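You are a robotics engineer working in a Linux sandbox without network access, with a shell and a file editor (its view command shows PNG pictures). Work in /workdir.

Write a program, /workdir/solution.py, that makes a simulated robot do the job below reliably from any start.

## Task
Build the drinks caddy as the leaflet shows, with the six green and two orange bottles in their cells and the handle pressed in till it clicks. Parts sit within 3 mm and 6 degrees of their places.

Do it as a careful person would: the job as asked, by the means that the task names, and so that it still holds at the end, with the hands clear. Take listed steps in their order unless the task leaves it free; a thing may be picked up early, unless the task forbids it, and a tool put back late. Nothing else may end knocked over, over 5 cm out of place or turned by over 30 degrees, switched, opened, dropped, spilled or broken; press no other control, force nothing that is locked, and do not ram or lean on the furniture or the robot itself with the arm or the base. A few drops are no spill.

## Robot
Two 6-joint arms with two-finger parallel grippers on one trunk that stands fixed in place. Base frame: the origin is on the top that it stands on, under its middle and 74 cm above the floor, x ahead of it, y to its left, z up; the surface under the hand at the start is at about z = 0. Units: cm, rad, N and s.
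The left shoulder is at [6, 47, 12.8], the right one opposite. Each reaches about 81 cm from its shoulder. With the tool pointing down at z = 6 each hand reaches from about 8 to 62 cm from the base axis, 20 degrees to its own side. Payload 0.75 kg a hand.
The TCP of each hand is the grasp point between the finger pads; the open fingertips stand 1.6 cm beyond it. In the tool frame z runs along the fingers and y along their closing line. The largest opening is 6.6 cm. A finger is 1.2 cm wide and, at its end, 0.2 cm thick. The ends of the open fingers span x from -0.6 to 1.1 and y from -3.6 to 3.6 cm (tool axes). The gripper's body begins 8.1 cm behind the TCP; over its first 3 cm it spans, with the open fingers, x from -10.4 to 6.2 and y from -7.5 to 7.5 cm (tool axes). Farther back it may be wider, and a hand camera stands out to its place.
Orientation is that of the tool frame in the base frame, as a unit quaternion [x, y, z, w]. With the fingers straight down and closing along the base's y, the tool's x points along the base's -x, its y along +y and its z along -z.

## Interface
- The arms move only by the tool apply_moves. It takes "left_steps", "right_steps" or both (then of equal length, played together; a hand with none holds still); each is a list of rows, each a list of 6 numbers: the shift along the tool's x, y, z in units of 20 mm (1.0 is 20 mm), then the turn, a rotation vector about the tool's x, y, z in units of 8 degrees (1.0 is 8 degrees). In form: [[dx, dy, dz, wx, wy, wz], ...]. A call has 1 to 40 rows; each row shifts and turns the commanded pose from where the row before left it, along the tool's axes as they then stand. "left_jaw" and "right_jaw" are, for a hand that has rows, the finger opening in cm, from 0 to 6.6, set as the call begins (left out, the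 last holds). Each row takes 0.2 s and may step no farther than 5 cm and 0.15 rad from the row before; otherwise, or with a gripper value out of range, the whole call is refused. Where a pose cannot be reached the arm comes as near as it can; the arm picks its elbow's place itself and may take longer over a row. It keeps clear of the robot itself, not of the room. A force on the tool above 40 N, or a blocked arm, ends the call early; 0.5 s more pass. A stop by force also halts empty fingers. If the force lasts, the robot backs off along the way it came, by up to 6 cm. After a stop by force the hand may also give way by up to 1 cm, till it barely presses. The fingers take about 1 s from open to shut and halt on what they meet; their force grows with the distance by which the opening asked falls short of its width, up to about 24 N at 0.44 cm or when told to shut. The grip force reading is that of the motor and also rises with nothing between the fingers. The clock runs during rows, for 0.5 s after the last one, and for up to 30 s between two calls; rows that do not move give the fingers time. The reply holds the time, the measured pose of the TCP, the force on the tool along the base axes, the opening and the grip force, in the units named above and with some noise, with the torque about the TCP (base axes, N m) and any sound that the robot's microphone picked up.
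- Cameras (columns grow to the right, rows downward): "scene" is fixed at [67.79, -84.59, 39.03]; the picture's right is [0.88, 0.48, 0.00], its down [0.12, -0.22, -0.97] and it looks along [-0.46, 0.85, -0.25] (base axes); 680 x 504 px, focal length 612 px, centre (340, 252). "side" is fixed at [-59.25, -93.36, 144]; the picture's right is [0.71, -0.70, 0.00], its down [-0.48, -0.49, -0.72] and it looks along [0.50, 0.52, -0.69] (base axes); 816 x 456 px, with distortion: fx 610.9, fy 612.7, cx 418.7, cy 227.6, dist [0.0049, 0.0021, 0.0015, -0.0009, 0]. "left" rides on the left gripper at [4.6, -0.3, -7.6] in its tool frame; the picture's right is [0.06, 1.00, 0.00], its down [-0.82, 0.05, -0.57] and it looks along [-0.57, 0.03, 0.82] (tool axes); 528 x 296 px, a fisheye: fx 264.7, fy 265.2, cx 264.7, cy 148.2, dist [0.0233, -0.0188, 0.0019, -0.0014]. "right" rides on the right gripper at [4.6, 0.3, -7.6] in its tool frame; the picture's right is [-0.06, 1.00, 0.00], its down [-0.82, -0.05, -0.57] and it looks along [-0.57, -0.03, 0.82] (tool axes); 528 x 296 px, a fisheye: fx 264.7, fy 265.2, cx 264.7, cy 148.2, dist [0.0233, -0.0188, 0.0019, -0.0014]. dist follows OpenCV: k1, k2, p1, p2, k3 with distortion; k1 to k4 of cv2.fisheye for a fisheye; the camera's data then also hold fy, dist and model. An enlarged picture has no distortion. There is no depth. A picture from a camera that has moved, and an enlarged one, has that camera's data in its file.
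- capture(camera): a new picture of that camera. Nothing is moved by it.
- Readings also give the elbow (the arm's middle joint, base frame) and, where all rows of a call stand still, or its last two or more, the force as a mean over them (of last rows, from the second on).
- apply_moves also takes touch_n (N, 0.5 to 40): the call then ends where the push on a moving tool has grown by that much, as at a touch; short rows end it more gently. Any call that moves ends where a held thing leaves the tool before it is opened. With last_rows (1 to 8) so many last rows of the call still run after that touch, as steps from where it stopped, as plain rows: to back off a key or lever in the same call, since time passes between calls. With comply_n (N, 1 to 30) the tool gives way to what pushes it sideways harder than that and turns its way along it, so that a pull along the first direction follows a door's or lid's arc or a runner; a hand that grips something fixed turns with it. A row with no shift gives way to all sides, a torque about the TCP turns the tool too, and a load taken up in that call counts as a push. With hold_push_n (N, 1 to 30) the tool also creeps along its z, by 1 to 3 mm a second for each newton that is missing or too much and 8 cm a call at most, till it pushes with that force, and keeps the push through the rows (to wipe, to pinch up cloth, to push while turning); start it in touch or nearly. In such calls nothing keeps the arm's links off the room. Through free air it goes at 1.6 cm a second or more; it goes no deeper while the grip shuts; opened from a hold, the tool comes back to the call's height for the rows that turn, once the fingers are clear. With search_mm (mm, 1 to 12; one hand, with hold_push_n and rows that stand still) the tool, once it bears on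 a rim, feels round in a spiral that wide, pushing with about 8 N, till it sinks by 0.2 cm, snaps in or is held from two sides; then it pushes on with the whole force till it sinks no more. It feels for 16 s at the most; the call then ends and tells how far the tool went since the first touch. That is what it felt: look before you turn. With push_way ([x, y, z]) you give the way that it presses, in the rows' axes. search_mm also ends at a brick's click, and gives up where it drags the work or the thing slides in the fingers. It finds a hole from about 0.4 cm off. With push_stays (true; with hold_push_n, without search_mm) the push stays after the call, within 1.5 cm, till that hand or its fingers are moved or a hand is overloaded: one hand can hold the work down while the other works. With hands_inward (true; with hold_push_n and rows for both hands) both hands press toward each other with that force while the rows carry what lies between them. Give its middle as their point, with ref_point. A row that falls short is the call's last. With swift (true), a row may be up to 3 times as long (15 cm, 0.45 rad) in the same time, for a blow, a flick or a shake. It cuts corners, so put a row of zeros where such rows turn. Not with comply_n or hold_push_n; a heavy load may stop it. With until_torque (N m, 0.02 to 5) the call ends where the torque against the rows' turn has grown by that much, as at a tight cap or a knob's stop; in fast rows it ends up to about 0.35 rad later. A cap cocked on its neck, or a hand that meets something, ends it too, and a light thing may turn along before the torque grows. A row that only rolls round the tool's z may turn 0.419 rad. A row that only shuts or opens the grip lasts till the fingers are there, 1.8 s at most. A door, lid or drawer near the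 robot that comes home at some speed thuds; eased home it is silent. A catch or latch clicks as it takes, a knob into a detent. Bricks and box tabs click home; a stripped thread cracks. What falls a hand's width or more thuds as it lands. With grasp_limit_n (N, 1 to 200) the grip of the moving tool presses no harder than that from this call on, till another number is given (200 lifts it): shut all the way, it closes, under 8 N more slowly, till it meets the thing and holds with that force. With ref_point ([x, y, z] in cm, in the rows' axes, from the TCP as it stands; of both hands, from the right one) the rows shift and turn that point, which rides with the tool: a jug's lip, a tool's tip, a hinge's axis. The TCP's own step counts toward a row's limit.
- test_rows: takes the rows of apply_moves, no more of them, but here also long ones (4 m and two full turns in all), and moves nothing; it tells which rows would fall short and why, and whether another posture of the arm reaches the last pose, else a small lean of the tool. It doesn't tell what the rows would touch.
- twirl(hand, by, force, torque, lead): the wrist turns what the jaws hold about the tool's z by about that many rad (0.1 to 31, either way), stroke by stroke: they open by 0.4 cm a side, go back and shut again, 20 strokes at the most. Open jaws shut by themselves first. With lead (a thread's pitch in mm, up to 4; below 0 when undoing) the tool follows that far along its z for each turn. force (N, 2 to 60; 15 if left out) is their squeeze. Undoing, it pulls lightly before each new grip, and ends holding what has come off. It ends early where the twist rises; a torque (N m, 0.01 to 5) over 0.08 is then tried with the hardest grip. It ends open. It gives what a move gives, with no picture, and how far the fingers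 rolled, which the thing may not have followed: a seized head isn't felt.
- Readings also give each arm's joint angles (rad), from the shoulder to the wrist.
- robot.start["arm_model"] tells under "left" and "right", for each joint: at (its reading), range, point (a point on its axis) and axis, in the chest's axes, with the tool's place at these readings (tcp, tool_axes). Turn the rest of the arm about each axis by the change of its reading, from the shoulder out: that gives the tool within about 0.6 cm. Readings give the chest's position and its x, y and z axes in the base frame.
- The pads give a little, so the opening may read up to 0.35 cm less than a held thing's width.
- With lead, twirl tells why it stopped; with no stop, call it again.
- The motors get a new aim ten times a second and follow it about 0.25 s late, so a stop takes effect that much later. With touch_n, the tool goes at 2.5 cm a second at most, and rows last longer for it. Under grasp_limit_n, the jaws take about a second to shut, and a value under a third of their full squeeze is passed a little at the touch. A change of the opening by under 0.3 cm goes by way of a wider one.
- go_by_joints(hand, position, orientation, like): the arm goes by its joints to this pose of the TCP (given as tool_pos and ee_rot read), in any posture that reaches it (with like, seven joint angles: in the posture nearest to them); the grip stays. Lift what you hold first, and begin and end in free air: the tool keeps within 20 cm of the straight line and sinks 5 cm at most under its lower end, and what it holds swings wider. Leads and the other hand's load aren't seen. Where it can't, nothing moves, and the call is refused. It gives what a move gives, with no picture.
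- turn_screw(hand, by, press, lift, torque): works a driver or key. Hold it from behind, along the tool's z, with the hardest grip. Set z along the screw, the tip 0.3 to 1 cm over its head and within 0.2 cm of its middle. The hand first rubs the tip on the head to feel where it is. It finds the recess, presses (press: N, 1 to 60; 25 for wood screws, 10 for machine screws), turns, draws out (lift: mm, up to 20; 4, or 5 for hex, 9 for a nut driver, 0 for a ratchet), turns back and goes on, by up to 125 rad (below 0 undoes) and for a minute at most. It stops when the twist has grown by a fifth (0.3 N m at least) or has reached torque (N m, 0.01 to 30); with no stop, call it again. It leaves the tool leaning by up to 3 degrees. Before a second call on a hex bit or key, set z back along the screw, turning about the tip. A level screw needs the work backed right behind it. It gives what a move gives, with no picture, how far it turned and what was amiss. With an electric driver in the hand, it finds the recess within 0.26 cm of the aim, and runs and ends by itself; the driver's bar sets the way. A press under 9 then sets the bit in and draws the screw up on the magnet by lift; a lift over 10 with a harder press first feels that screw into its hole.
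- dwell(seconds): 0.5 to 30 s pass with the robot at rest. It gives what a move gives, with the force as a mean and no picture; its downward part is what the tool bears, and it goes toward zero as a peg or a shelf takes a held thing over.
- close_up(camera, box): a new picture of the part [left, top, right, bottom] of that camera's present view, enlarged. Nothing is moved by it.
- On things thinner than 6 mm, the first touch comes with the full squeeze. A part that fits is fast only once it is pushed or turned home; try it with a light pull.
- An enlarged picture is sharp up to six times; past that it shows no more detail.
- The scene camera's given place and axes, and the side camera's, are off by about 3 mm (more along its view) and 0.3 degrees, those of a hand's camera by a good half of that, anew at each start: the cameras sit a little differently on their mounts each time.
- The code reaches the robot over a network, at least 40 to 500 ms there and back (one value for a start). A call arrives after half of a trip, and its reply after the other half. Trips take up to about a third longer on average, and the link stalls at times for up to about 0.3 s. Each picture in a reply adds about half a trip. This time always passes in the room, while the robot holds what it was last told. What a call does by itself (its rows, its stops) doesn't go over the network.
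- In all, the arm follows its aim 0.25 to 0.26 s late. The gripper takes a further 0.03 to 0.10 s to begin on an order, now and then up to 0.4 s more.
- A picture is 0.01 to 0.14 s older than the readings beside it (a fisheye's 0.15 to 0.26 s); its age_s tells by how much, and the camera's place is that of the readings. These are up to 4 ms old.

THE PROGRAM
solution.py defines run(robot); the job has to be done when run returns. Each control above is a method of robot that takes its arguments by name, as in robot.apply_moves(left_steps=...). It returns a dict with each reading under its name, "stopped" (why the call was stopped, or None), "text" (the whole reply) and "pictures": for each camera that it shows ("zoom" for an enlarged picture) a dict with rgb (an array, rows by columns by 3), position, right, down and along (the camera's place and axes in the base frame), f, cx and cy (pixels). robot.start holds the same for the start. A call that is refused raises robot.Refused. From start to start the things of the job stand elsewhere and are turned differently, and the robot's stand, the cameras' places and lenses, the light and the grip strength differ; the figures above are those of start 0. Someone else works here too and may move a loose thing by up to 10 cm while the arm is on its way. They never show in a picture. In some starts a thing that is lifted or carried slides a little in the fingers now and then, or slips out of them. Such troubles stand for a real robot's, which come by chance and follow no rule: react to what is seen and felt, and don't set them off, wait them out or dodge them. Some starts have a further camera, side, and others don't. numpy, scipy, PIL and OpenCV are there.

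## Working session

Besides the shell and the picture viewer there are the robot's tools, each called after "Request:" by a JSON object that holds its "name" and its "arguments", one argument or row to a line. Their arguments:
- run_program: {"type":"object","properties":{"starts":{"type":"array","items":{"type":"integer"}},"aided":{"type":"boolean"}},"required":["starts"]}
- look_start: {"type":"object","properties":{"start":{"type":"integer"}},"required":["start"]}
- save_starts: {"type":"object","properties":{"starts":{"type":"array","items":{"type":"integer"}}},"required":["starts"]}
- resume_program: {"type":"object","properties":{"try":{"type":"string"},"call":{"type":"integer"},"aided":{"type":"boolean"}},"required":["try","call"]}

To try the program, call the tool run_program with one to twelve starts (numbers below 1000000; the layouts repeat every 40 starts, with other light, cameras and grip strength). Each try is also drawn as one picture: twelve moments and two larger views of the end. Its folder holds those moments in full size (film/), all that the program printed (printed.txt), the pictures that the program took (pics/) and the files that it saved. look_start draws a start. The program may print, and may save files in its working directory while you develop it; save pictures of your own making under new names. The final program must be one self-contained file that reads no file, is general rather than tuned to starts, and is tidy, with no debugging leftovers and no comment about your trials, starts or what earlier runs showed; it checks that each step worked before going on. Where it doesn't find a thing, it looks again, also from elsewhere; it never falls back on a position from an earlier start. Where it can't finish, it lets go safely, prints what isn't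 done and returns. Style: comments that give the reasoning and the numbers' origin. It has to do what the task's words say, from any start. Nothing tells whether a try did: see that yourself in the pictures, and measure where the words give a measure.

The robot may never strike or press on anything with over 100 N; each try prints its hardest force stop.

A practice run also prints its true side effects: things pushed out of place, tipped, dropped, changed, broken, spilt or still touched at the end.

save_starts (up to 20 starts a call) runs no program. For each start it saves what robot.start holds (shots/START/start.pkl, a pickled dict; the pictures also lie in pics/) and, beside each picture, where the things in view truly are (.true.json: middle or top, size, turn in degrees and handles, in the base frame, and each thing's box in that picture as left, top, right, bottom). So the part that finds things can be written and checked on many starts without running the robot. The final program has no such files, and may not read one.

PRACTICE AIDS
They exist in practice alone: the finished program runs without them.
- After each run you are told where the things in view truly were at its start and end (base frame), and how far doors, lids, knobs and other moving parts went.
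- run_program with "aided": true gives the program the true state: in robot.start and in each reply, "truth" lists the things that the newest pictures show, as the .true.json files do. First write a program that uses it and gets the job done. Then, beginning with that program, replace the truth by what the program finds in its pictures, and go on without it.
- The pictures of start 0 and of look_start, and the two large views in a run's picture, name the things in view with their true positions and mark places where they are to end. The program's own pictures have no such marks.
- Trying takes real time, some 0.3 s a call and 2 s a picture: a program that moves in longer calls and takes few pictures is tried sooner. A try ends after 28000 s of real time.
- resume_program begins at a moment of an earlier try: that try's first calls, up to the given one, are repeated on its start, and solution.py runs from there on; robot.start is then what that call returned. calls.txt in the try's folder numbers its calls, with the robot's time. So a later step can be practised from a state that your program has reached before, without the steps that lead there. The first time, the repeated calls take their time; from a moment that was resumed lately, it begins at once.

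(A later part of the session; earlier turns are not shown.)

```bash
cd /workdir; cat src/f_motion.py src/g_world.py
```

```text
# --------------------------------------------------------------------------
# Moving an arm
# --------------------------------------------------------------------------

OPEN = 6.6
BACK_OFF = pose(-6.5 * Z)       # where the tool stands before a grip and after letting go
# How far each joint stays behind its command, fitted to readings: through friction, and through
# weight for each cm of the hand's lever about it. The shoulder's friction grows with its load.
FRICTION_LAG = np.array([0.0045, 0.0, 0.0065, 0.0025, 0.0025, 0.003])
SAG = np.array([0, 4.4, 3.0, 6.0, 4.0, 0]) * 1e-4
SAG_A_KILO = np.array([0, 4.0, 2.0, 14.0, 10.0, 0]) * 1e-4
LAG_A_SAG = np.array([0, 0.52, 0.05, 0, 0, 0])
JOINT_SLACK = 0.05              # room kept to the joint limits, for that lag and for sag
BRISK, CAREFUL, SLOW = 3.5, 1.2, 0.4        # cm a row at the fastest point of a move


class Trouble(Exception):
    """A step did not work out."""


class Arm:
    def __init__(self, robot, side, estimator):
        self.robot, self.side = robot, side
        self.kinematics = Kinematics(robot.start["arm_model"][side], np.array(robot.start["chest position"]))
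        self.tool = Tool(estimator, self.kinematics)
        self.other = self.held = None
        self.hold = Node(estimator, pose(), evenly(0, 0), self.tool)    # how the held thing has slid
        self.read(robot.start)
        self.opening = OPEN
        self.command, self.anchored = self.tool.angles, False
        self.clicked = False
        self.bias = np.zeros(6)         # command less reading, beyond the expected sag and friction
        self.lead = np.zeros(6)         # which way each joint last turned

    def read(self, reply):
        # The tool's pose is read more finely than the joints are.
        self.tool.read(self.kinematics.solve(pose(reply[self.side + "_tool_pos"] - self.kinematics.shoulder,
                                                  Rotation.from_quat(reply[self.side + "_ee_rot"]).as_matrix())))
        self.width = reply[self.side + "_width"]
        self.force = np.array(reply[self.side + "_ft_force"])

    def solve(self, tools):
        """The readings at which the tool truly has these poses."""
        return self.kinematics.solve(inverse(self.tool.parent.pose) @ tools) - self.tool.offsets

    def reaches(self, angles, spare=0.0):
        return self.kinematics.slack(angles) > JOINT_SLACK + spare

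    def balls(self, angles=None, opening=None, load=None):
        """The arm as balls, for each row of angles; load is more balls, in the tool frame."""
        angles = np.atleast_2d(self.tool.angles if angles is None else angles)
        tool, points, axes = self.kinematics.chain(angles + self.tool.offsets)
        hand = hand_balls(self.width if opening is None else opening)
        hand = hand if load is None else np.vstack([hand, load])
        elbow, wrist = points[2][:, None], points[4][:, None]
        corner = 0.96 * elbow - self.kinematics.crook * np.cross(axes[1][:, None], elbow)
        share = np.arange(1, 8)[:, None] / 7
        centres = np.hstack([apply(tool, hand[:, :3]), wrist + share * (elbow - wrist), share[2:] * corner])
        radii = np.r_[hand[:, 3], LINK_RADII]
        return np.dstack([apply(self.tool.parent.pose, centres), np.broadcast_to(radii, centres.shape[:2])])

    def take_hold(self, part, grip, slid=pose()):
        """From now on the part rides with the tool."""
        self.hold.reset(slid, gripped(0.15, 0.02), self.tool)
        part.put(inverse(grip), evenly(0, 0), self.hold)
        self.held = part

    def load(self):
        """The held thing's balls in the tool frame."""
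        if self.held:
            return moved_balls(self.hold.local @ self.held.local, self.held.shape.balls)
        return None

    def holding_at(self, frame):
        """The tool pose that gives the held thing this pose."""
        return frame @ inverse(self.hold.local @ self.held.local)

    def timing(self, first, last, pace):
        """Shares of the way from one posture to another, one a row, easing in and out."""
        tools = self.kinematics.chain(np.linspace(first, last, 9))[0]
        length = 8 * norm(np.diff(tools[:, :3, 3], axis=0), axis=1).max()
        swing = 8 * norm(turn_vector(inverse(tools[:-1, :3, :3]) @ tools[1:, :3, :3]), axis=1).max()
        # A turn counts at a lever of 32 cm, which keeps brisk rows under the limit of 0.15 rad.
        count = 1 + int(np.pi / 2 * max(length, 32 * swing, 25 * np.abs(last - first).max()) / pace)
        return (1 - np.cos(np.pi * np.arange(1, count + 1) / count)) / 2

    def anchor(self):
        """A small move to a pose given outright: rows count from the last pose commanded, which no reading tells."""
        inward = unit((self.kinematics.shoulder - self.tool.pose[:3, 3]) * (1, 1, 0))
        angles = self.solve(shifted(self.tool.pose, 0.5 * (Z + inward)))
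        given = shifted(self.kinematics.chain(angles)[0], self.kinematics.shoulder)
        with contextlib.suppress(self.robot.Refused):
            self.take_in(self.robot.go_by_joints(hand=self.side, position=given[:3, 3].tolist(),
                                                 orientation=Rotation.from_matrix(given[:3, :3]).as_quat().tolist(),
                                                 like=np.insert(angles * self.kinematics.signs, 2, 0).tolist()))
            self.command, self.anchored, self.bias = angles, True, np.zeros(6)

    def follow(self, postures, pace):
        """Goes through postures by the joints, slowing at each so that no corner is cut."""
        ends = [self.tool.angles] + list(postures)
        self.play(np.vstack([a + self.timing(a, b, pace)[:, None] * (b - a) for a, b in zip(ends, ends[1:])]))

    def glide(self, tool, pace=CAREFUL, free=True):
        """Takes the tool straight to a pose; free tells that it will touch nothing there."""
        shares = self.timing(self.tool.angles, self.solve(tool), pace)
        path = self.solve(np.array([blend(self.tool.pose, tool, share) for share in shares]))
        jump = np.abs(np.diff(path, axis=0, prepend=[self.tool.angles])).max()
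        if not self.reaches(path, -0.6 * JOINT_SLACK).all() or jump > 0.5:
            raise Trouble("the %s arm can't reach that far" % self.side)
        self.play(path, free)

    def settle(self, tool, tolerance, tries=4):
        """Repeats a short move till the readings show the tool there."""
        for _ in range(tries):
            miss = twist_of(inverse(tool) @ self.tool.pose)
            note('  settle', miss[:3], miss[3:] / DEG)  #DEV
            if norm(miss[:3]) < tolerance and norm(miss[3:]) < tolerance / 12:
                break
            self.glide(tool, SLOW)

    def sway(self, path):
        """Adds to a path a wiggle of the held thing's foot, along and across it, by the joints that bear no weight."""
        rows, light, reach = np.arange(1, len(path) + 1), [0, 3, 4, 5], self.held.shape.half[0]
        shifts = np.c_[0.15 * np.sin(rows * np.pi / 2), 0.18 * np.sin(rows * np.pi / 3), np.zeros((len(rows), 4))]
        jacobian = adjoint(inverse(self.hold.local @ self.held.local)) @ self.tool.own_jacobian()
        jacobian = (jacobian * np.array([[1], [1], [1], [3], [reach], [reach]]))[:, light]
        path[:, light] += shifts @ jacobian @ inverse(jacobian.T @ jacobian + np.diag([200, 25, 25, 25]))
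        return path

    def play(self, path, free=True):
        """Makes the readings follow a path: each joint's command leads it by its sag and friction."""
        tools, points, axes = self.kinematics.chain(path)
        hand, load = (np.cross(axes, tools[:, :3, 3] - back * tools[:, :3, 2] - points)[..., 2].T for back in (10, 0))
        sags = hand * SAG + load * SAG_A_KILO * (self.held.handling.mass if self.held else 0)
        commands = []
        for step, angles, sag in zip(np.diff(path, axis=0, prepend=[self.tool.angles]), path, sags):
            self.lead = np.clip(self.lead + step / 0.0015, -1, 1)
            commands.append(angles + sag + self.bias + self.lead * (FRICTION_LAG + LAG_A_SAG * np.abs(sag)))
        travel = np.abs(path[-1] - self.tool.angles)
        self.send(commands + commands[-1:])             # a still row, as pictures are a little old
        self.lead *= 0.5
        if free:
            self.bias += 0.3 * (path[-1] - self.tool.angles)
        # The offsets change a little with the posture.
        self.tool.loosen(np.full(6, 0.0001 + 0.0004 * np.sqrt(min(travel.max(), 1.0))))

    def rows(self, commands):
        """Joint commands as the robot takes them: steps of the tool, in units of 2 cm and 8 degrees."""
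        tools = self.kinematics.chain(np.vstack([self.command, commands]))[0]
        return {self.side + "_steps": [(twist_of(step) / evenly(2.0, 8 * DEG)).tolist()
                                       for step in inverse(tools[:-1]) @ tools[1:]]}

    def guarded(self, tool):
        """Whether the robot would stop short of this pose to keep clear of itself."""
        path = np.vstack([np.linspace(self.command, self.solve(tool @ BACK_OFF), 12), self.solve(tool)])
        text = self.robot.test_rows(**self.rows(path))["text"]
        note('  guard?', text)  #DEV
        return "robot's body" in text and "%d (" % len(path) in text

    def send(self, commands):
        for first in range(0, len(commands), 40):
            batch = commands[first:first + 40]
            self.take_in(self.robot.apply_moves(**self.rows(batch), **{self.side + "_jaw": self.opening}))
            self.command = batch[-1]

    def take_in(self, reply):
        self.read(reply)
        self.other.read(reply)          # an arm at rest creeps on toward its command
        self.clicked |= "snap" in reply["text"] or "click" in reply["text"]
        if "heard" in reply["text"]: note('  HEARD', [k for k in reply if "heard" in k])  #DEV
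        if reply["stopped"] or "out of reach" in reply["text"]:
            # The robot now counts its rows from about where the tool has got to.
            self.command, self.anchored = self.tool.angles, False
            note('STOP', [l for l in reply['text'].split('\n') if not l.startswith(('left_', 'right_', 'chest'))], self.force, self.width)  #DEV
            raise Trouble("the %s arm stopped: %s" % (self.side, reply["stopped"] or "out of reach"))

    def set_jaws(self, opening):
        """Opens or shuts the fingers; the still rows outlast their delay and their second of travel."""
        self.opening = opening
        self.send([self.command] * 6)

    def grips(self, part):
        """Whether the opening is that of the part, which the pads make seem up to 0.35 narrower."""
        return -0.45 < self.width - part.handling.width < 0.3


# --------------------------------------------------------------------------
# The world as the robot knows it: things, cameras and what is in the way
# --------------------------------------------------------------------------

# The robot's own fixed parts as balls: the two arm bases, and the mast that leans back between them.
FIXED_BALLS = np.array([(6, y, z, r) for y in (-47, 47) for z, r in ((1, 9.0), (11, 4.5))]
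                       + [(0, 0, 2, 6.0), (-0.5, 0, 8, 4.0)]
                       + [(-0.27 * (z - 6), 0, z, 3.0) for z in range(13, 80, 5)])


class Seat:
    """A place for a part: a pose in a holder, or on the table, and how deep the part goes in there."""

    def __init__(self, holder, local, depth):
        self.holder, self.local, self.depth = holder, local, depth

    @property
    def pose(self):
        return self.holder.pose @ self.local if self.holder else self.local


class Thing(Node):
    def __init__(self, estimator, name, shape, handling):
        super().__init__(estimator, pose(), evenly(0, 0))
        self.name, self.shape, self.handling = name, shape, handling
        self.placed, self.seat = False, None
        self.shunned = collections.defaultdict(float)   # for each way of taking it, what its grips cost extra

    @property
    def known(self):
        return self.placed and (not self.parent or self.parent.known)

    def put(self, local, sigma, parent=None):
        self.reset(local, sigma, parent)
        self.placed, self.seat = True, None

    def put_in(self, seat, turning=pose()):
        self.put(seat.local @ turning, (0.15, 0.08, 0.03, 0.02, 0.004, 0.008), seat.holder)    # the play in a slot
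        self.seat = seat

    def points(self):
        return apply(self.pose, self.shape.balls[:, :3])

    def overlaps(self, points):
        """Whether a good share of the points lie within its bounds."""
        return (np.abs(apply(inverse(self.pose), points) - self.shape.middle) < self.shape.half).all(1).mean() > 0.25


def camera_pose(picture):
    axes = Rotation.from_matrix(np.c_[picture["right"], picture["down"], picture["along"]])
    return pose(picture["position"], axes.as_matrix())


class Camera(Node):
    def __init__(self, estimator, name, picture, arm):
        self.name, self.arm, self.lens = name, arm, Lens(picture)
        self.table_tints = []
        # The uncertainties are those stated for the cameras' mounts.
        if arm:
            super().__init__(estimator, inverse(arm.tool.pose) @ camera_pose(picture), evenly(0.15, 0.004), arm.tool)
        else:
            super().__init__(estimator, camera_pose(picture), (0.35, 0.35, 0.8, 0.006, 0.006, 0.006))

    def learn_tint(self, picture):
        """Notes the table's tint: that of the lightest spots where the table lies between the arms."""
        spots = np.array(list(itertools.product(range(10, 50, 2), range(-46, 48, 2), [0])))
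        pixels = self.lens.project(apply(inverse(camera_pose(picture)), spots))
        pixels = pixels[self.lens.shows(pixels)]
        if len(pixels):
            rgb = sample(cv2.blur(np.float32(picture["rgb"]), (3, 3)), pixels[None])[0]
            self.table_tints.append(tints(rgb[rgb.sum(1) >= 0.8 * np.percentile(rgb.sum(1), 90)]))


class View(Picture):
    """A picture, with how the arms stood when it was taken."""

    def __init__(self, picture, camera, postures):
        super().__init__(picture, np.median(np.vstack(camera.table_tints), axis=0))
        self.camera, self.postures = camera, postures


class World:
    def __init__(self, robot):
        self.robot, self.estimator = robot, Estimator()
        self.arms = [Arm(robot, side, self.estimator) for side in ("left", "right")]
        self.arms[0].other, self.arms[1].other = self.arms[::-1]
        sides = {arm.side: arm for arm in self.arms}
        self.cameras = {name: Camera(self.estimator, name, picture, sides.get(name))
                        for name, picture in robot.start["pictures"].items()}
        self.fixed_cameras = [camera for camera in self.cameras.values() if not camera.arm]
        self.things = []
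        self.caddy = self.add("caddy", caddy_shape())
        self.rack = self.add("divider holder", rack_shape())
        self.stand = self.add("handle holder", stand_shape())
        self.handle = self.add("handle", handle_shape(), HANDLE_HANDLING)
        self.long = self.add("long divider", divider_shape(LONG_HALF, (-PITCH, 0, PITCH), True), LONG_HANDLING)
        self.shorts = [self.add("short divider", divider_shape(SHORT_HALF, (0,), False), SHORT_HANDLING) for _ in range(3)]
        self.greens = [self.add("green bottle", BottleShape("green"), BOTTLE_HANDLING) for _ in range(6)]
        self.oranges = [self.add("orange bottle", BottleShape("orange"), BOTTLE_HANDLING) for _ in range(2)]
        self.leaflet = self.add("leaflet", leaflet_shape())
        self.handle.put_in(Seat(self.stand, pose(BOARD * Z), 3.2))
        for plate, y in zip([self.long] + self.shorts, RACK_PLACES):
            plate.put_in(Seat(self.rack, pose((0, y, BOARD)), 1.8))

    def add(self, name, shape, handling=None):
        self.things.append(Thing(self.estimator, name, shape, handling))
        return self.things[-1]

    def known(self, but=()):
        return [thing for thing in self.things if thing.known and thing not in but]

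    def missing(self):
        return [thing for thing in self.things if not thing.known and thing is not self.leaflet]

    def free_standing(self):
        return [thing for thing in self.known([self.leaflet]) if not thing.parent]

    def contents(self, holder):
        return [thing for thing in self.things if holder and thing.parent is holder and thing.placed]

    def robot_balls(self):
        """All of the robot that can hide something, with the gaps from each shoulder up filled in."""
        balls = [FIXED_BALLS]
        for arm in self.arms:
            own, shoulder = arm.balls()[0], arm.kinematics.shoulder
            balls += [own, np.c_[np.linspace(shoulder, own[-1, :3], 12), [5.2, 4.6, 4.0] + [3.2] * 9]]
        return np.vstack(balls)

    def gaps(self, balls, more_balls, but=(), floor=True):
        """Each ball's distance from the table, the walls, the things and some other balls."""
        centres, radii = balls[..., :3].reshape(-1, 3), balls[..., 3].ravel()
        things = self.known(but)
        # Walls stand close behind the table's far and left edges, so the room is
        # taken to end with the leaflet, the outermost thing, or just past the left arm's base.
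        corner = np.maximum((72, 61), self.leaflet.points().max(0)[:2] + 1)
        others = np.vstack([FIXED_BALLS, more_balls])
        gaps = np.minimum(np.minimum(centres[:, 2] if floor else np.inf, (corner - centres[:, :2]).min(1)),
                          (cdist(centres, others[:, :3]) - others[:, 3]).min(1))
        for thing in things:
            local = apply(inverse(thing.pose), centres)
            near = (np.abs(local - thing.shape.middle) - thing.shape.half).max(1) < radii + 5
            gaps[near] = np.minimum(gaps[near], thing.shape.distance(local[near]))
        return np.minimum(gaps - radii, 5).reshape(balls.shape[:-1])

    def hidden(self, eye, points, balls, but=()):
        """Which points the balls or the things hide from an eye."""
        centres, radii = balls[:, :3] - eye, balls[:, 3] + 0.1
        outside = norm(centres, axis=1) > radii
        along = unit(points - eye) @ centres[outside].T
        hidden = ((along > np.sqrt(((centres ** 2).sum(1) - radii ** 2)[outside]))
                  & (along < norm(points - eye, axis=1)[:, None])).any(1)
        for thing in self.known(but):
            back = inverse(thing.pose)
            hidden[~hidden] = thing.shape.hides(apply(back, eye), apply(back, points[~hidden]))
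        return hidden

    def shoot(self, camera, points=None):
        """A new view; if points are given, enlarged round them, and None if they are out of sight."""
        box = None
        if points is not None:
            local = apply(inverse(camera.pose), points)
            pixels = camera.lens.project(local)
            seen = camera.lens.shows(pixels) & ~self.hidden(camera.pose[:3, 3], points, self.robot_balls(), self.things)
            if not seen.any():
                return None
            box = camera.lens.box_round(pixels[seen], 3.5 * camera.lens.focus[0] / np.median(norm(local[seen], axis=1)))
        if box:
            picture = self.robot.close_up(camera=camera.name, box=box)["pictures"]["zoom"]
        else:
            picture = self.robot.capture(camera=camera.name)["pictures"][camera.name]
        return View(picture, camera, [arm.tool.angles for arm in self.arms])

    @contextlib.contextmanager
    def as_in(self, view):
        """Reckons, for a while, with the arms where they were for an earlier view."""
        now = [arm.tool.angles for arm in self.arms]
        for arm, angles in zip(self.arms, view.postures):
            arm.tool.read(angles)
        try:
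            yield
        finally:
            for arm, angles in zip(self.arms, now):
                arm.tool.read(angles)

    def hider(self, camera, thing):
        eye, frame, balls = camera.pose[:3, 3], thing.pose, self.robot_balls()
        return lambda points: self.hidden(eye, apply(frame, points), balls, [thing])

    def sight(self, view, thing):
        """How many points of a thing's outline a view should show."""
        with self.as_in(view):
            placed = inverse(view.camera.pose) @ thing.pose
            return len(Trace(view.lens, thing.shape, placed, self.hider(view.camera, thing)).pixels)

    def presence(self, view, thing):
        """How much of the thing's colour shows where it should be; 1 if too little of it is in sight to tell."""
        points = thing.shape.balls[:, :3]
        with self.as_in(view):
            pixels = view.lens.project(apply(inverse(view.camera.pose) @ thing.pose, points))
            seen = view.lens.shows(pixels) & ~self.hider(view.camera, thing)(points)
        seen &= sample(view.colours["black"], pixels[None])[0] < 0.5        # that would be the robot
        return sample(view.colours[thing.shape.colour], pixels[None, seen]).mean() if seen.mean() > 0.4 else 1.0

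    def match(self, view, thing):
        with self.as_in(view):
            placed, _, spread = self.estimator.relation(view.camera, thing)
            return match_outline(view, thing.shape, placed, spread + np.diag(evenly(0.02, 0.001) ** 2),
                                 self.hider(view.camera, thing))

    def accept(self, view, thing, match):
        with self.as_in(view):
            self.estimator.update(view.camera, thing, match)
```

```bash
cd /workdir; cat src/h_search.py src/i_plan.py
```

```text
# --------------------------------------------------------------------------
# Finding things: colours seen from many sides suggest places on the table,
# and a place is believed once the thing's outline fits there
# --------------------------------------------------------------------------

TABLE_GRID = np.stack(np.meshgrid(np.arange(-4.0, 84), np.arange(-72.0, 80), 0.0, indexing="ij"), -1)[:, :, 0]
# Support is the share of an outline that lies on edges: 0.45 to 0.9 for true ones, up to about 0.3 for false ones.
GOOD_SUPPORT, FAIR_SUPPORT = 0.4, 0.33
FEWEST_POINTS = 20


def colour_evidence(world, views, colour, points):
    """Near 1 where all views show the colour at the points, below 0 where some show the bare table."""
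    suits = bare = 0
    for view in views:
        with world.as_in(view):
            pixels = view.lens.project(apply(inverse(view.camera.pose), points))
        shown = view.lens.shows(pixels)
        suits = suits + shown * sample(view.colours[colour], pixels)
        bare = bare + shown * sample(view.colours["table"], pixels)
    return (suits - 2 * bare) / (suits + 2 * bare + 1)


def likely_places(world, views, colour, points, weights, yaws):
    """Yields the poses on the table that give these points the most evidence of a colour, best first."""
    layers = points[:, 2] // 3
    scores = np.zeros((len(yaws),) + TABLE_GRID.shape[:2])
    reach = int(norm(points[:, :2], axis=1).max()) + 1.5
    for layer in np.unique(layers):
        mine = layers == layer
        evidence = colour_evidence(world, views, colour, TABLE_GRID + points[mine, 2].mean() * Z)
        for score, yaw in zip(scores, yaws):
            x, y, _ = apply(flat_pose(0, 0, yaw), points[mine]).T
            kernel = np.histogram2d(x, y, np.arange(-reach, reach + 1), weights=weights[mine])[0]
            score += cv2.filter2D(evidence, -1, kernel / np.abs(weights).sum(), borderType=cv2.BORDER_CONSTANT)
    while scores.max() > 0.1:
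        best, row, column = np.unravel_index(scores.argmax(), scores.shape)
        x, y, _ = TABLE_GRID[row, column]
        note('  place', colour, x, y, yaws[best] / DEG, scores.max())  #DEV
        yield flat_pose(x, y, yaws[best])
        alike = np.abs(wrap(yaws - yaws[best])) < 25 * DEG
        scores[alike[:, None, None] & (norm(TABLE_GRID - (x, y, 0), axis=2) < 3.5)] = -1


def refine(world, views, things):
    """Fits things to views, the plainest sight first. Gives the outlines' mean support."""
    sights = [(world.sight(view, thing), view, thing) for view in views for thing in things]
    found, total = 0.0, 10.0            # a few points alone prove nothing
    for count, view, thing in sorted(sights, key=lambda sight: -sight[0]):
        match = world.match(view, thing) if count >= FEWEST_POINTS else None
        if match:
            found, total = found + match.support * match.count, total + match.count
            keep('match', view.camera.name, thing.name, match.support, match.count)  #DEV
            if match.support > GOOD_SUPPORT:
                world.accept(view, thing, match)
    return found / total


def find(world, views, missing):
    """Finds things of one kind that stand on the table, with what they hold."""
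    shape, contents = missing[0].shape, world.contents(missing[0])
    points = np.vstack([shape.balls[:, :3]] + [apply(part.local, part.shape.balls[:, :3])
                                               for part in contents if part.shape.colour == shape.colour])
    # Of the turns that look the same, a thing that was seen before keeps the nearest.
    yaws = yaw_of(missing[0].pose) + np.arange(-shape.period / 2, shape.period / 2, 6 * DEG)
    places = likely_places(world, views, shape.colour, points, np.ones(len(points)), yaws)
    failures = 0

    def is_free(frame):
        return not any(thing.overlaps(apply(frame, points)) for thing in world.known([world.leaflet, missing[0], *contents]))

    while missing and failures < 6:
        place = next(places, None)
        if place is None:
            break
        if not is_free(place):
            continue
        before = world.estimator.snapshot()
        missing[0].put(place, standing(1.2, 5 * DEG))
        support = refine(world, views, missing[:1] + contents)
        note('  found?', missing[0].name, support, missing[0].pose[:3, 3], yaw_of(missing[0].pose) / DEG)  #DEV
        if support > FAIR_SUPPORT and is_free(missing[0].pose):
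            missing.pop(0)
        else:
            world.estimator.restore(before)
            failures += 1


def find_leaflet(world, views):
    """The leaflet is only an obstacle, so its colour places it well enough: white, with table before and beside it."""
    sheet = [(19.3 * (z / 26.5 - 0.5), y, z) for y in range(-20, 21) for z in (1, 4)]
    around = [(-11.5, y, 0) for y in range(-20, 21)] + [(x, y, 0) for x in range(-10, 0) for y in (-25, -23, 23)]
    weights = np.r_[np.ones(len(sheet)), -np.ones(len(around))]
    places = likely_places(world, views, "white", np.array(sheet + around), weights, np.arange(-9, 10, 3) * DEG)
    place = next(places, None)
    if place is not None:
        world.leaflet.put(place, standing(0, 0))


def find_missing(world, views):
    """Looks for every thing whose place isn't known; the caddy first, as it calibrates the cameras best."""
    for things in ([world.caddy], [world.stand], [world.rack], world.greens, world.oranges):
        if not all(thing.placed for thing in things):
            find(world, views, [thing for thing in things if not thing.placed])
    if not world.leaflet.known:
        find_leaflet(world, views)


def track(world, views, thing, loose, sigmas):
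    """Refits a thing that may have shifted at the loose node, and tells whether it was found.

    The sigmas widen; a wider one is believed only where it fits clearly better.
    """
    before = after = world.estimator.snapshot()
    best = -1.0
    for sigma in sigmas:
        world.estimator.restore(before)
        loose.loosen(sigma)
        support = refine(world, views, [thing])
        note('  track', thing.name, sigma[0], support)  #DEV
        if support > max(best + 0.06, FAIR_SUPPORT):
            best, after = support, world.estimator.snapshot()
    world.estimator.restore(after)
    return best > 0


def confirm(world, views, things, nudge=0.05):
    """Follows small shifts of things on the table, and forgets the places of those that should show but don't."""
    for thing in things:
        sights = np.array([world.sight(view, thing) for view in views])
        plain = sights[sights >= FEWEST_POINTS].sum()
        found = plain > 2.5 * FEWEST_POINTS and track(world, views, thing, thing,
                                                      (standing(nudge, nudge / 12), standing(1.2, 0.08)))
        # A far or half hidden outline often fits badly; its colour, 0.5 to 0.9 if it is there, then decides.
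        if not found and (plain > 8 * FEWEST_POINTS or any(world.presence(view, thing) < 0.35 for view in views)):
            thing.placed = False
            note('GONE', thing.name, thing.pose[:3, 3], sights)  #DEV


# --------------------------------------------------------------------------
# Planning: ways through the clutter, grips, and posts to watch from
# --------------------------------------------------------------------------

LEVERS = np.array([45, 40, 35, 22, 22, 14])     # about how far a radian of each joint moves the hand, cm
NO_BALLS = np.zeros((0, 4))
HOVER = 2.8                                     # height over a seat's mouth at which a part is lined up
EASY = 8.0                                      # a move that costs less is made without seeking a detour
OVERHEAD = FLOOR + BOTTLE_HEIGHT + 1.7          # a level that clears every bottle


def effort(first, second):
    return norm((second - first) * LEVERS, axis=-1)


def postures_near(arm, angles, count, spread, rng):
    """Postures above and around a given one; a held thing stays upright in them."""
    tool = arm.tool.parent.pose @ arm.kinematics.chain(angles + arm.tool.offsets)[0]
    inward = unit((arm.kinematics.shoulder - tool[:3, 3]) * (1, 1, 0))
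    size, up, back, stray = rng.random((4, count, 1))
    # The first ones lie straight up, or up and toward the shoulder, where there is more reach.
    size[:16], stray[:16] = 1, 0
    up[:16, 0], back[:16, 0] = np.array(list(itertools.product((0.15, 0.35, 0.6, 0.85), (0, 0.45, 0.7, 1)))).T
    shift = spread * size * (up * Z + 0.7 * back ** 2 * inward + 0.5 * stray * rng.normal(size=(count, 3)))
    near = arm.solve(pose(tool[:3, 3] + shift, turn(size * stray * rng.normal(size=(count, 1)) * Z) @ tool[:3, :3]))
    if not arm.held:
        near[::3] = (angles + spread * size * (0.5 * stray * rng.normal(size=(count, 6)) - np.eye(6)[1]) / LEVERS)[::3]
    return np.vstack([angles, near[arm.reaches(near)]])


def route(world, arm, goal):
    """Postures that lead to the goal by a short way with room to spare; None if there is no way."""
    ends, rng = np.array([arm.tool.angles, goal]), np.random.default_rng(0)
    others, load, opening = arm.other.balls()[0], arm.load(), max(arm.width, arm.opening)
    end_room = world.gaps(arm.balls(ends, opening, load), others, [arm.held]).min(1)
    if end_room[1] < -0.2:
        return None
    # Things may have been moved, so high ways are safer, above all while one is missing.
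    level, caution = (28, 1.0) if world.missing() else (OVERHEAD, 0.1)

    def cost(first, second):
        length = effort(first, second)
        path = np.linspace(first, second, 2 + int(length / 1.5))
        balls = arm.balls(path, opening, load)
        gaps = world.gaps(balls, others, [arm.held]).min(1)
        # Only next to an end may the way be as tight as that end is.
        if (gaps < np.minimum(0.8, (end_room - 0.25 + 0.05 * effort(path[:, None], ends)).min(1))).any():
            return np.inf
        lowest = (balls[..., 2] - balls[..., 3])[:, :-len(LINK_RADII)].min(1)
        strain = 2 * np.maximum(3.5 - gaps, 0) ** 2 + caution * np.maximum(level - lowest, 0)
        if arm.held:
            # Tipped far, a bottle swings round between the pads and creeps out of them.
            tilt = np.arccos(np.clip((arm.kinematics.chain(path)[0] @ arm.hold.local @ arm.held.local)[:, 2, 2], -1, 1))
            if tilt.max() > max(25 * DEG, tilt[0] + 0.1):
                return np.inf
            strain += 10 * tilt ** 2
        return length * (1 + strain.mean())

    for count, spread in ((50, 25), (160, 40)):
        outs, ins = (postures_near(arm, end, count, spread, rng) for end in ends)
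        legs = np.add.outer([cost(ends[0], via) for via in outs], [cost(via, goal) for via in ins])
        legs[1:] += 4                   # each stop on the way costs a little
        legs[:, 1:] += 4
        bounds = legs + effort(outs[:, None], ins)
        best, vias = np.inf, None
        # Raised vias are likelier to see each other, so they are tried sooner.
        heights = np.add.outer(*(arm.kinematics.chain(side)[0][:, 2, 3] for side in (outs, ins)))
        for index in np.r_[0, np.argsort(bounds, None)[:count], np.argsort(bounds - 3 * heights, None)[:2 * count]]:
            a, b = np.unravel_index(index, bounds.shape)
            if bounds[a, b] < best:
                total = legs[a, b] + cost(outs[a], ins[b])
                if total < best:
                    best, vias = total, [outs[a]] * bool(a) + [ins[b]] * bool(b) + [goal]
        if vias:
            note('  route', arm.side, len(vias), best, effort(*ends), end_room, min(world.gaps(arm.balls(np.linspace(a, b, 30), opening, load), others, [arm.held]).min() for a, b in zip([ends[0]] + vias, vias)))  #DEV
            return vias
    return None


class Handling:
    """How a kind of part is held."""

    def __init__(self, grips, width, opening, mass, sway_rows):
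        """grips: (place in the part, roll about its x, lean in the fingers' plane in degrees, cost)."""
        self.grips = np.array([pose(place, turn(roll * DEG * X) @ turn((180 - lean) * DEG * Y))
                               for place, roll, lean, _ in grips])
        self.costs = np.array([cost + (lean / 30) ** 2 for _, _, lean, cost in grips])
        self.width, self.opening, self.mass, self.sway_rows = width, opening, mass, sway_rows


# A plate pivots easily between the pads, and less so the deeper it is held. The short
# dividers are held beside their middle, where the long one will cross.
LONG_HANDLING = Handling([((x, 0, z), 0, lean, 0.3 * abs(x) + 0.5 * (z - 3.2))
                          for x in (0, -3.2, 3.2) for z in (3.2, 5.5) for lean in range(-50, 51, 10)],
                         width=PLATE_THICKNESS, opening=2.8, mass=0.06, sway_rows=36)
SHORT_HANDLING = Handling([((x, 0, z), 0, lean, abs(x) - 3 + z - 4.8)
                           for x in (-3, 3, -3.8, 3.8) for z in (4.8, 5.6, 6.4) for lean in range(-60, 61, 10)],
                          width=PLATE_THICKNESS, opening=2.2, mass=0.03, sway_rows=36)
# A bottle hangs by its cap, which leaves room for the fingers among full cells.
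BOTTLE_HANDLING = Handling([((0, 0, BOTTLE_HEIGHT - 0.6), 0, lean, 0.5 * (lean < 0)) for lean in range(-20, 81, 10)],
                           width=2 * CAP_RADIUS, opening=5.6, mass=0.3, sway_rows=12)
# The handle is held in the middle of its bar, from above or, for more reach, from the side.
HANDLE_HANDLING = Handling([((x, 0, BAR_LEVEL), roll, lean, 1.0 * bool(roll) + (x / 2.5) ** 2) for x in (0, -2, 2, -4, 4, -6, 6)
                            for roll in (0, -90, 90) for lean in range(-70, 71, 10)],
                           width=1.8, opening=5.0, mass=0.12, sway_rows=36)


def grip_costs(world, arm, part, seat, but=()):
    """How awkward each grip is on a part in a seat, and lifted out of it.

    Gives the costs and, for each, the best of the turns that leave the part looking the same.
    """
    handling, frame, rise = part.handling, seat.pose, seat.depth + HOVER
    turns = flat_pose(0, 0, np.arange(0, 2 * np.pi - 0.01, part.shape.period))
    tools = ((frame @ turns)[:, None] @ handling.grips).reshape(-1, 4, 4)
    angles = np.array([arm.solve(station) for station in (tools, tools @ BACK_OFF, shifted(tools, rise * Z))])
    able = arm.reaches(angles, 0.04).all(0) & (np.ptp(angles, axis=0).max(1) < 1.0)
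    costs = np.full(len(tools), np.inf)
    if able.any():
        angles = angles[:, able]
        balls = arm.balls(angles.reshape(-1, 6), handling.opening).reshape(3, able.sum(), -1, 4)
        gaps = world.gaps(balls, NO_BALLS, [part, *but]).min(0)
        own = part.shape.distance(apply(inverse(frame), balls[0, ..., :3])) - balls[0, ..., 3]
        body = gaps[:, 2 * len(FINGER_BALLS):].min(1)
        raised = [arm.reaches(arm.solve(shifted(tools[able], (level - frame[2, 3]) * Z))) for level in (13, OVERHEAD, 24)]
        strain = (np.maximum(3 - body, 0) ** 2 + 4 * np.maximum(1 - gaps.min(1), 0) + 0.7 * (3 - np.sum(raised, axis=0))
                  + 10 * np.maximum(0.35 - arm.kinematics.slack(angles).min(0), 0)
                  + 0.3 * np.abs(angles[0, :, 3]) + 0.15 * np.abs(angles[0, :, 5]))
        costs[able] = np.where((np.minimum(gaps, own).min(1) > 0.2) & (body > 0.5), strain, np.inf)
    costs = costs.reshape(len(turns), -1)
    return costs.min(0), turns[costs.argmin(0)]


def pointing(bearing, lean):
    """Tool axes with the camera facing along a bearing and the fingers leaning that way from straight down."""
    return turn_about(Z, bearing) @ turn_about(Y, np.pi - lean)


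def lookouts(world, arm, groups, busy, but):
    """Postures from which a hand's camera sees each group of points, best first.

    busy holds the other arm's balls at each station of its work, first where it is to be watched.
    """
    camera, target = world.cameras[arm.side], np.mean([points.mean(0) for points in groups], axis=0)
    toward = target - arm.kinematics.shoulder
    aside, slope, distance = np.array(list(itertools.product(
        np.arange(-75, 76, 15) * DEG, np.arange(20, 66, 15) * DEG, (32, 40, 50, 62)))).T
    # The view is widest 21 degrees off the fingers' axis, level with their tips.
    axes = pointing(np.arctan2(toward[1], toward[0]) + aside, (90 - 21) * DEG - slope)
    sight = axes @ turn(-21 * DEG * Y)[:, 2]
    angles = arm.solve(pose(target - distance[:, None] * sight - axes @ camera.local[:3, 3], axes))
    angles = np.vstack([arm.tool.angles, angles[arm.reaches(angles, 0.05)]])
    balls = arm.balls(angles, OPEN)
    tools = arm.tool.parent.pose @ arm.kinematics.chain(angles + arm.tool.offsets)[0]
    free = (world.gaps(balls, np.vstack(busy) + (0, 0, 0, 3)).min(1) > 3) & (tools[:, 2, 3] > OVERHEAD)
    scores = []
    for posture, eye, own in zip(angles[free], tools[free] @ camera.local, balls[free]):
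        shares = [(camera.lens.shows(camera.lens.project(apply(inverse(eye), points)))
                   & ~world.hidden(eye[:3, 3], points, np.vstack([own, busy[0], FIXED_BALLS]), but)).mean()
                  for points in groups]
        scores.append(np.prod(shares) ** (1 / len(groups)) - 0.008 * norm(eye[:3, 3] - target)
                      - 0.01 * np.sqrt(effort(posture, arm.tool.angles)))
    note('  lookouts', len(scores), max(scores, default=-9.0))  #DEV
    return angles[free][np.argsort(scores)[::-1]]


class Move:
    """The best way for one arm to bring a part to a seat, from the grips' costs at both ends."""

    def __init__(self, arm, part, seat, taking, leaving, aside=None):
        costs = part.handling.costs + part.shunned[arm, bool(aside)] + taking[0] + leaving[0]
        self.arm, self.part, self.seat = arm, part, seat
        self.aside = aside              # a move by which the other arm holds something out of the way meanwhile
        self.origin, self.resumed = part.seat or present_seat(part), False
        self.choice, self.cost = costs.argmin(), costs.min() + (aside.cost + 3 if aside else 0)
        self.grip = part.handling.grips[self.choice]
        self.taking_turn, self.leaving_turn = taking[1][self.choice], leaving[1][self.choice]

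    def shun(self, cost, within):
        """Makes this grip dearer from now on, and those whose direction is within an angle of it."""
        alike = self.part.handling.grips[:, :3, 2] @ self.grip[:3, 2] > np.cos(within) + 1e-6
        alike[self.choice] = True
        self.part.shunned[self.arm, bool(self.aside)] += cost * alike

    def grip_pose(self):
        return self.part.pose @ self.taking_turn @ self.grip

    def over_seat(self, height):
        """The part's pose at a height over its seat, or at each of many."""
        return shifted(self.seat.pose @ self.leaving_turn, np.multiply.outer(height, Z))

    def height(self):
        return (inverse(self.seat.pose) @ self.part.pose)[2, 3]

    def busy(self):
        """The balls of the arm and the part at stations along the move, first hovering over the seat."""
        over = self.over_seat(np.array([self.seat.depth + HOVER, 0, OVERHEAD])) @ self.grip
        stations = self.arm.solve(np.array([*over, self.grip_pose(), self.grip_pose() @ BACK_OFF]))
        stations = np.vstack([stations, np.linspace(stations[2], stations[4], 6)[1:-1], self.arm.tool.angles])
        return self.arm.balls(stations, self.part.handling.width, moved_balls(inverse(self.grip), self.part.shape.balls))


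def present_seat(part):
    """Just where a part now stands."""
    return Seat(part.parent, part.local, part.seat.depth if part.seat else 0.0)


def free_spots(world, count):
    """Yields seats for a bottle on the table, roomy and in reach of both arms."""
    spots = TABLE_GRID[14:56:2, 40:104:2].reshape(-1, 3)
    column = np.array([(0, 0, z, BOTTLE_RADIUS) for z in (3, 8, 14)])
    room = world.gaps(np.pad(spots, ((0, 0), (0, 1)))[:, None] + column, NO_BALLS, floor=False).min(1)
    stretch = np.max([norm(spots - arm.kinematics.shoulder * (1, 1, 0), axis=1) for arm in world.arms], axis=0)
    merit = np.where(room > 2, 2 * room - stretch, -np.inf)
    for _ in range(count):
        if np.isfinite(merit.max()):
            spot = spots[merit.argmax()]
            merit[norm(spots - spot, axis=1) < 7] = -np.inf
            yield Seat(None, pose(spot), 0.0)


def by_cost(move):
    return move.cost


def relays(world, taking, leaving):
    """Moves that set a bottle down on the way, to be gripped anew; each costs as much as both legs."""
    handle, (_, bottle) = world.handle, next(iter(taking))
    starts = [(arm, part, costs, None) for (arm, part), costs in taking.items()]
    for arm, part in taking if handle.parent is world.stand else ():
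        # A bottle far behind the handle can be reached only while the other hand holds the handle up.
        holding = grip_costs(world, arm.other, handle, present_seat(handle))
        starts.append((arm, part, grip_costs(world, arm, part, present_seat(part), [handle]),
                       Move(arm.other, handle, handle.seat, holding, holding)))
    for spot in free_spots(world, 8):
        there = {arm: grip_costs(world, arm, bottle, spot) for arm in world.arms}
        move = min((Move(arm, part, spot, costs, there[arm], aside) for arm, part, costs, aside in starts), key=by_cost)
        move.cost += 2 + min((bottle.handling.costs + there[arm][0] + costs).min() for (arm, _), (costs, _) in leaving.items())
        yield move


def swaps(world, taking, leaving, seated):
    """Moves that pass a seated divider on, as it can't stand alone, and leave its slot to a loose one."""
    for part in seated:
        there = {arm: grip_costs(world, arm, part, present_seat(part)) for arm in world.arms}
        move = min((Move(arm, part, seat, there[arm], costs) for (arm, seat), costs in leaving.items()), key=by_cost)
        move.cost += 2 + min(Move(arm, loose, part.seat, costs, there[arm]).cost for (arm, loose), costs in taking.items())
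        yield move


def choose_move(world, loose, free, seated):
    """The next move toward having the loose parts in the free seats."""
    taking = {(arm, part): grip_costs(world, arm, part, present_seat(part)) for arm in world.arms for part in loose}
    leaving = {(arm, seat): grip_costs(world, arm, loose[0], seat) for arm in world.arms for seat in free}
    moves = [[min((Move(arm, part, seat, taking[arm, part], leaving[arm, seat]) for arm in world.arms), key=by_cost)
              for seat in free] for part in loose]
    costs = np.array([[move.cost for move in row] for row in moves])
    note('costs', costs.min(1), costs.min(0))  #DEV
    easy = [moves[a][b] for a, b in zip(*linear_sum_assignment(np.minimum(costs, EASY))) if costs[a, b] < EASY]
    if easy:
        # The seat farthest from its arm comes first, before nearer parts stand in the way.
        return max(easy, key=lambda move: norm(move.seat.pose[:3, 3] - move.arm.kinematics.shoulder))
    bottles = loose[0].handling is BOTTLE_HANDLING
    detours = relays(world, taking, leaving) if bottles else swaps(world, taking, leaving, seated)
    move = min(itertools.chain(*moves, detours), key=by_cost)
    if np.isinf(move.cost):
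        raise Trouble("no arm can bring the %s to its place" % loose[0].name)
    return move
```

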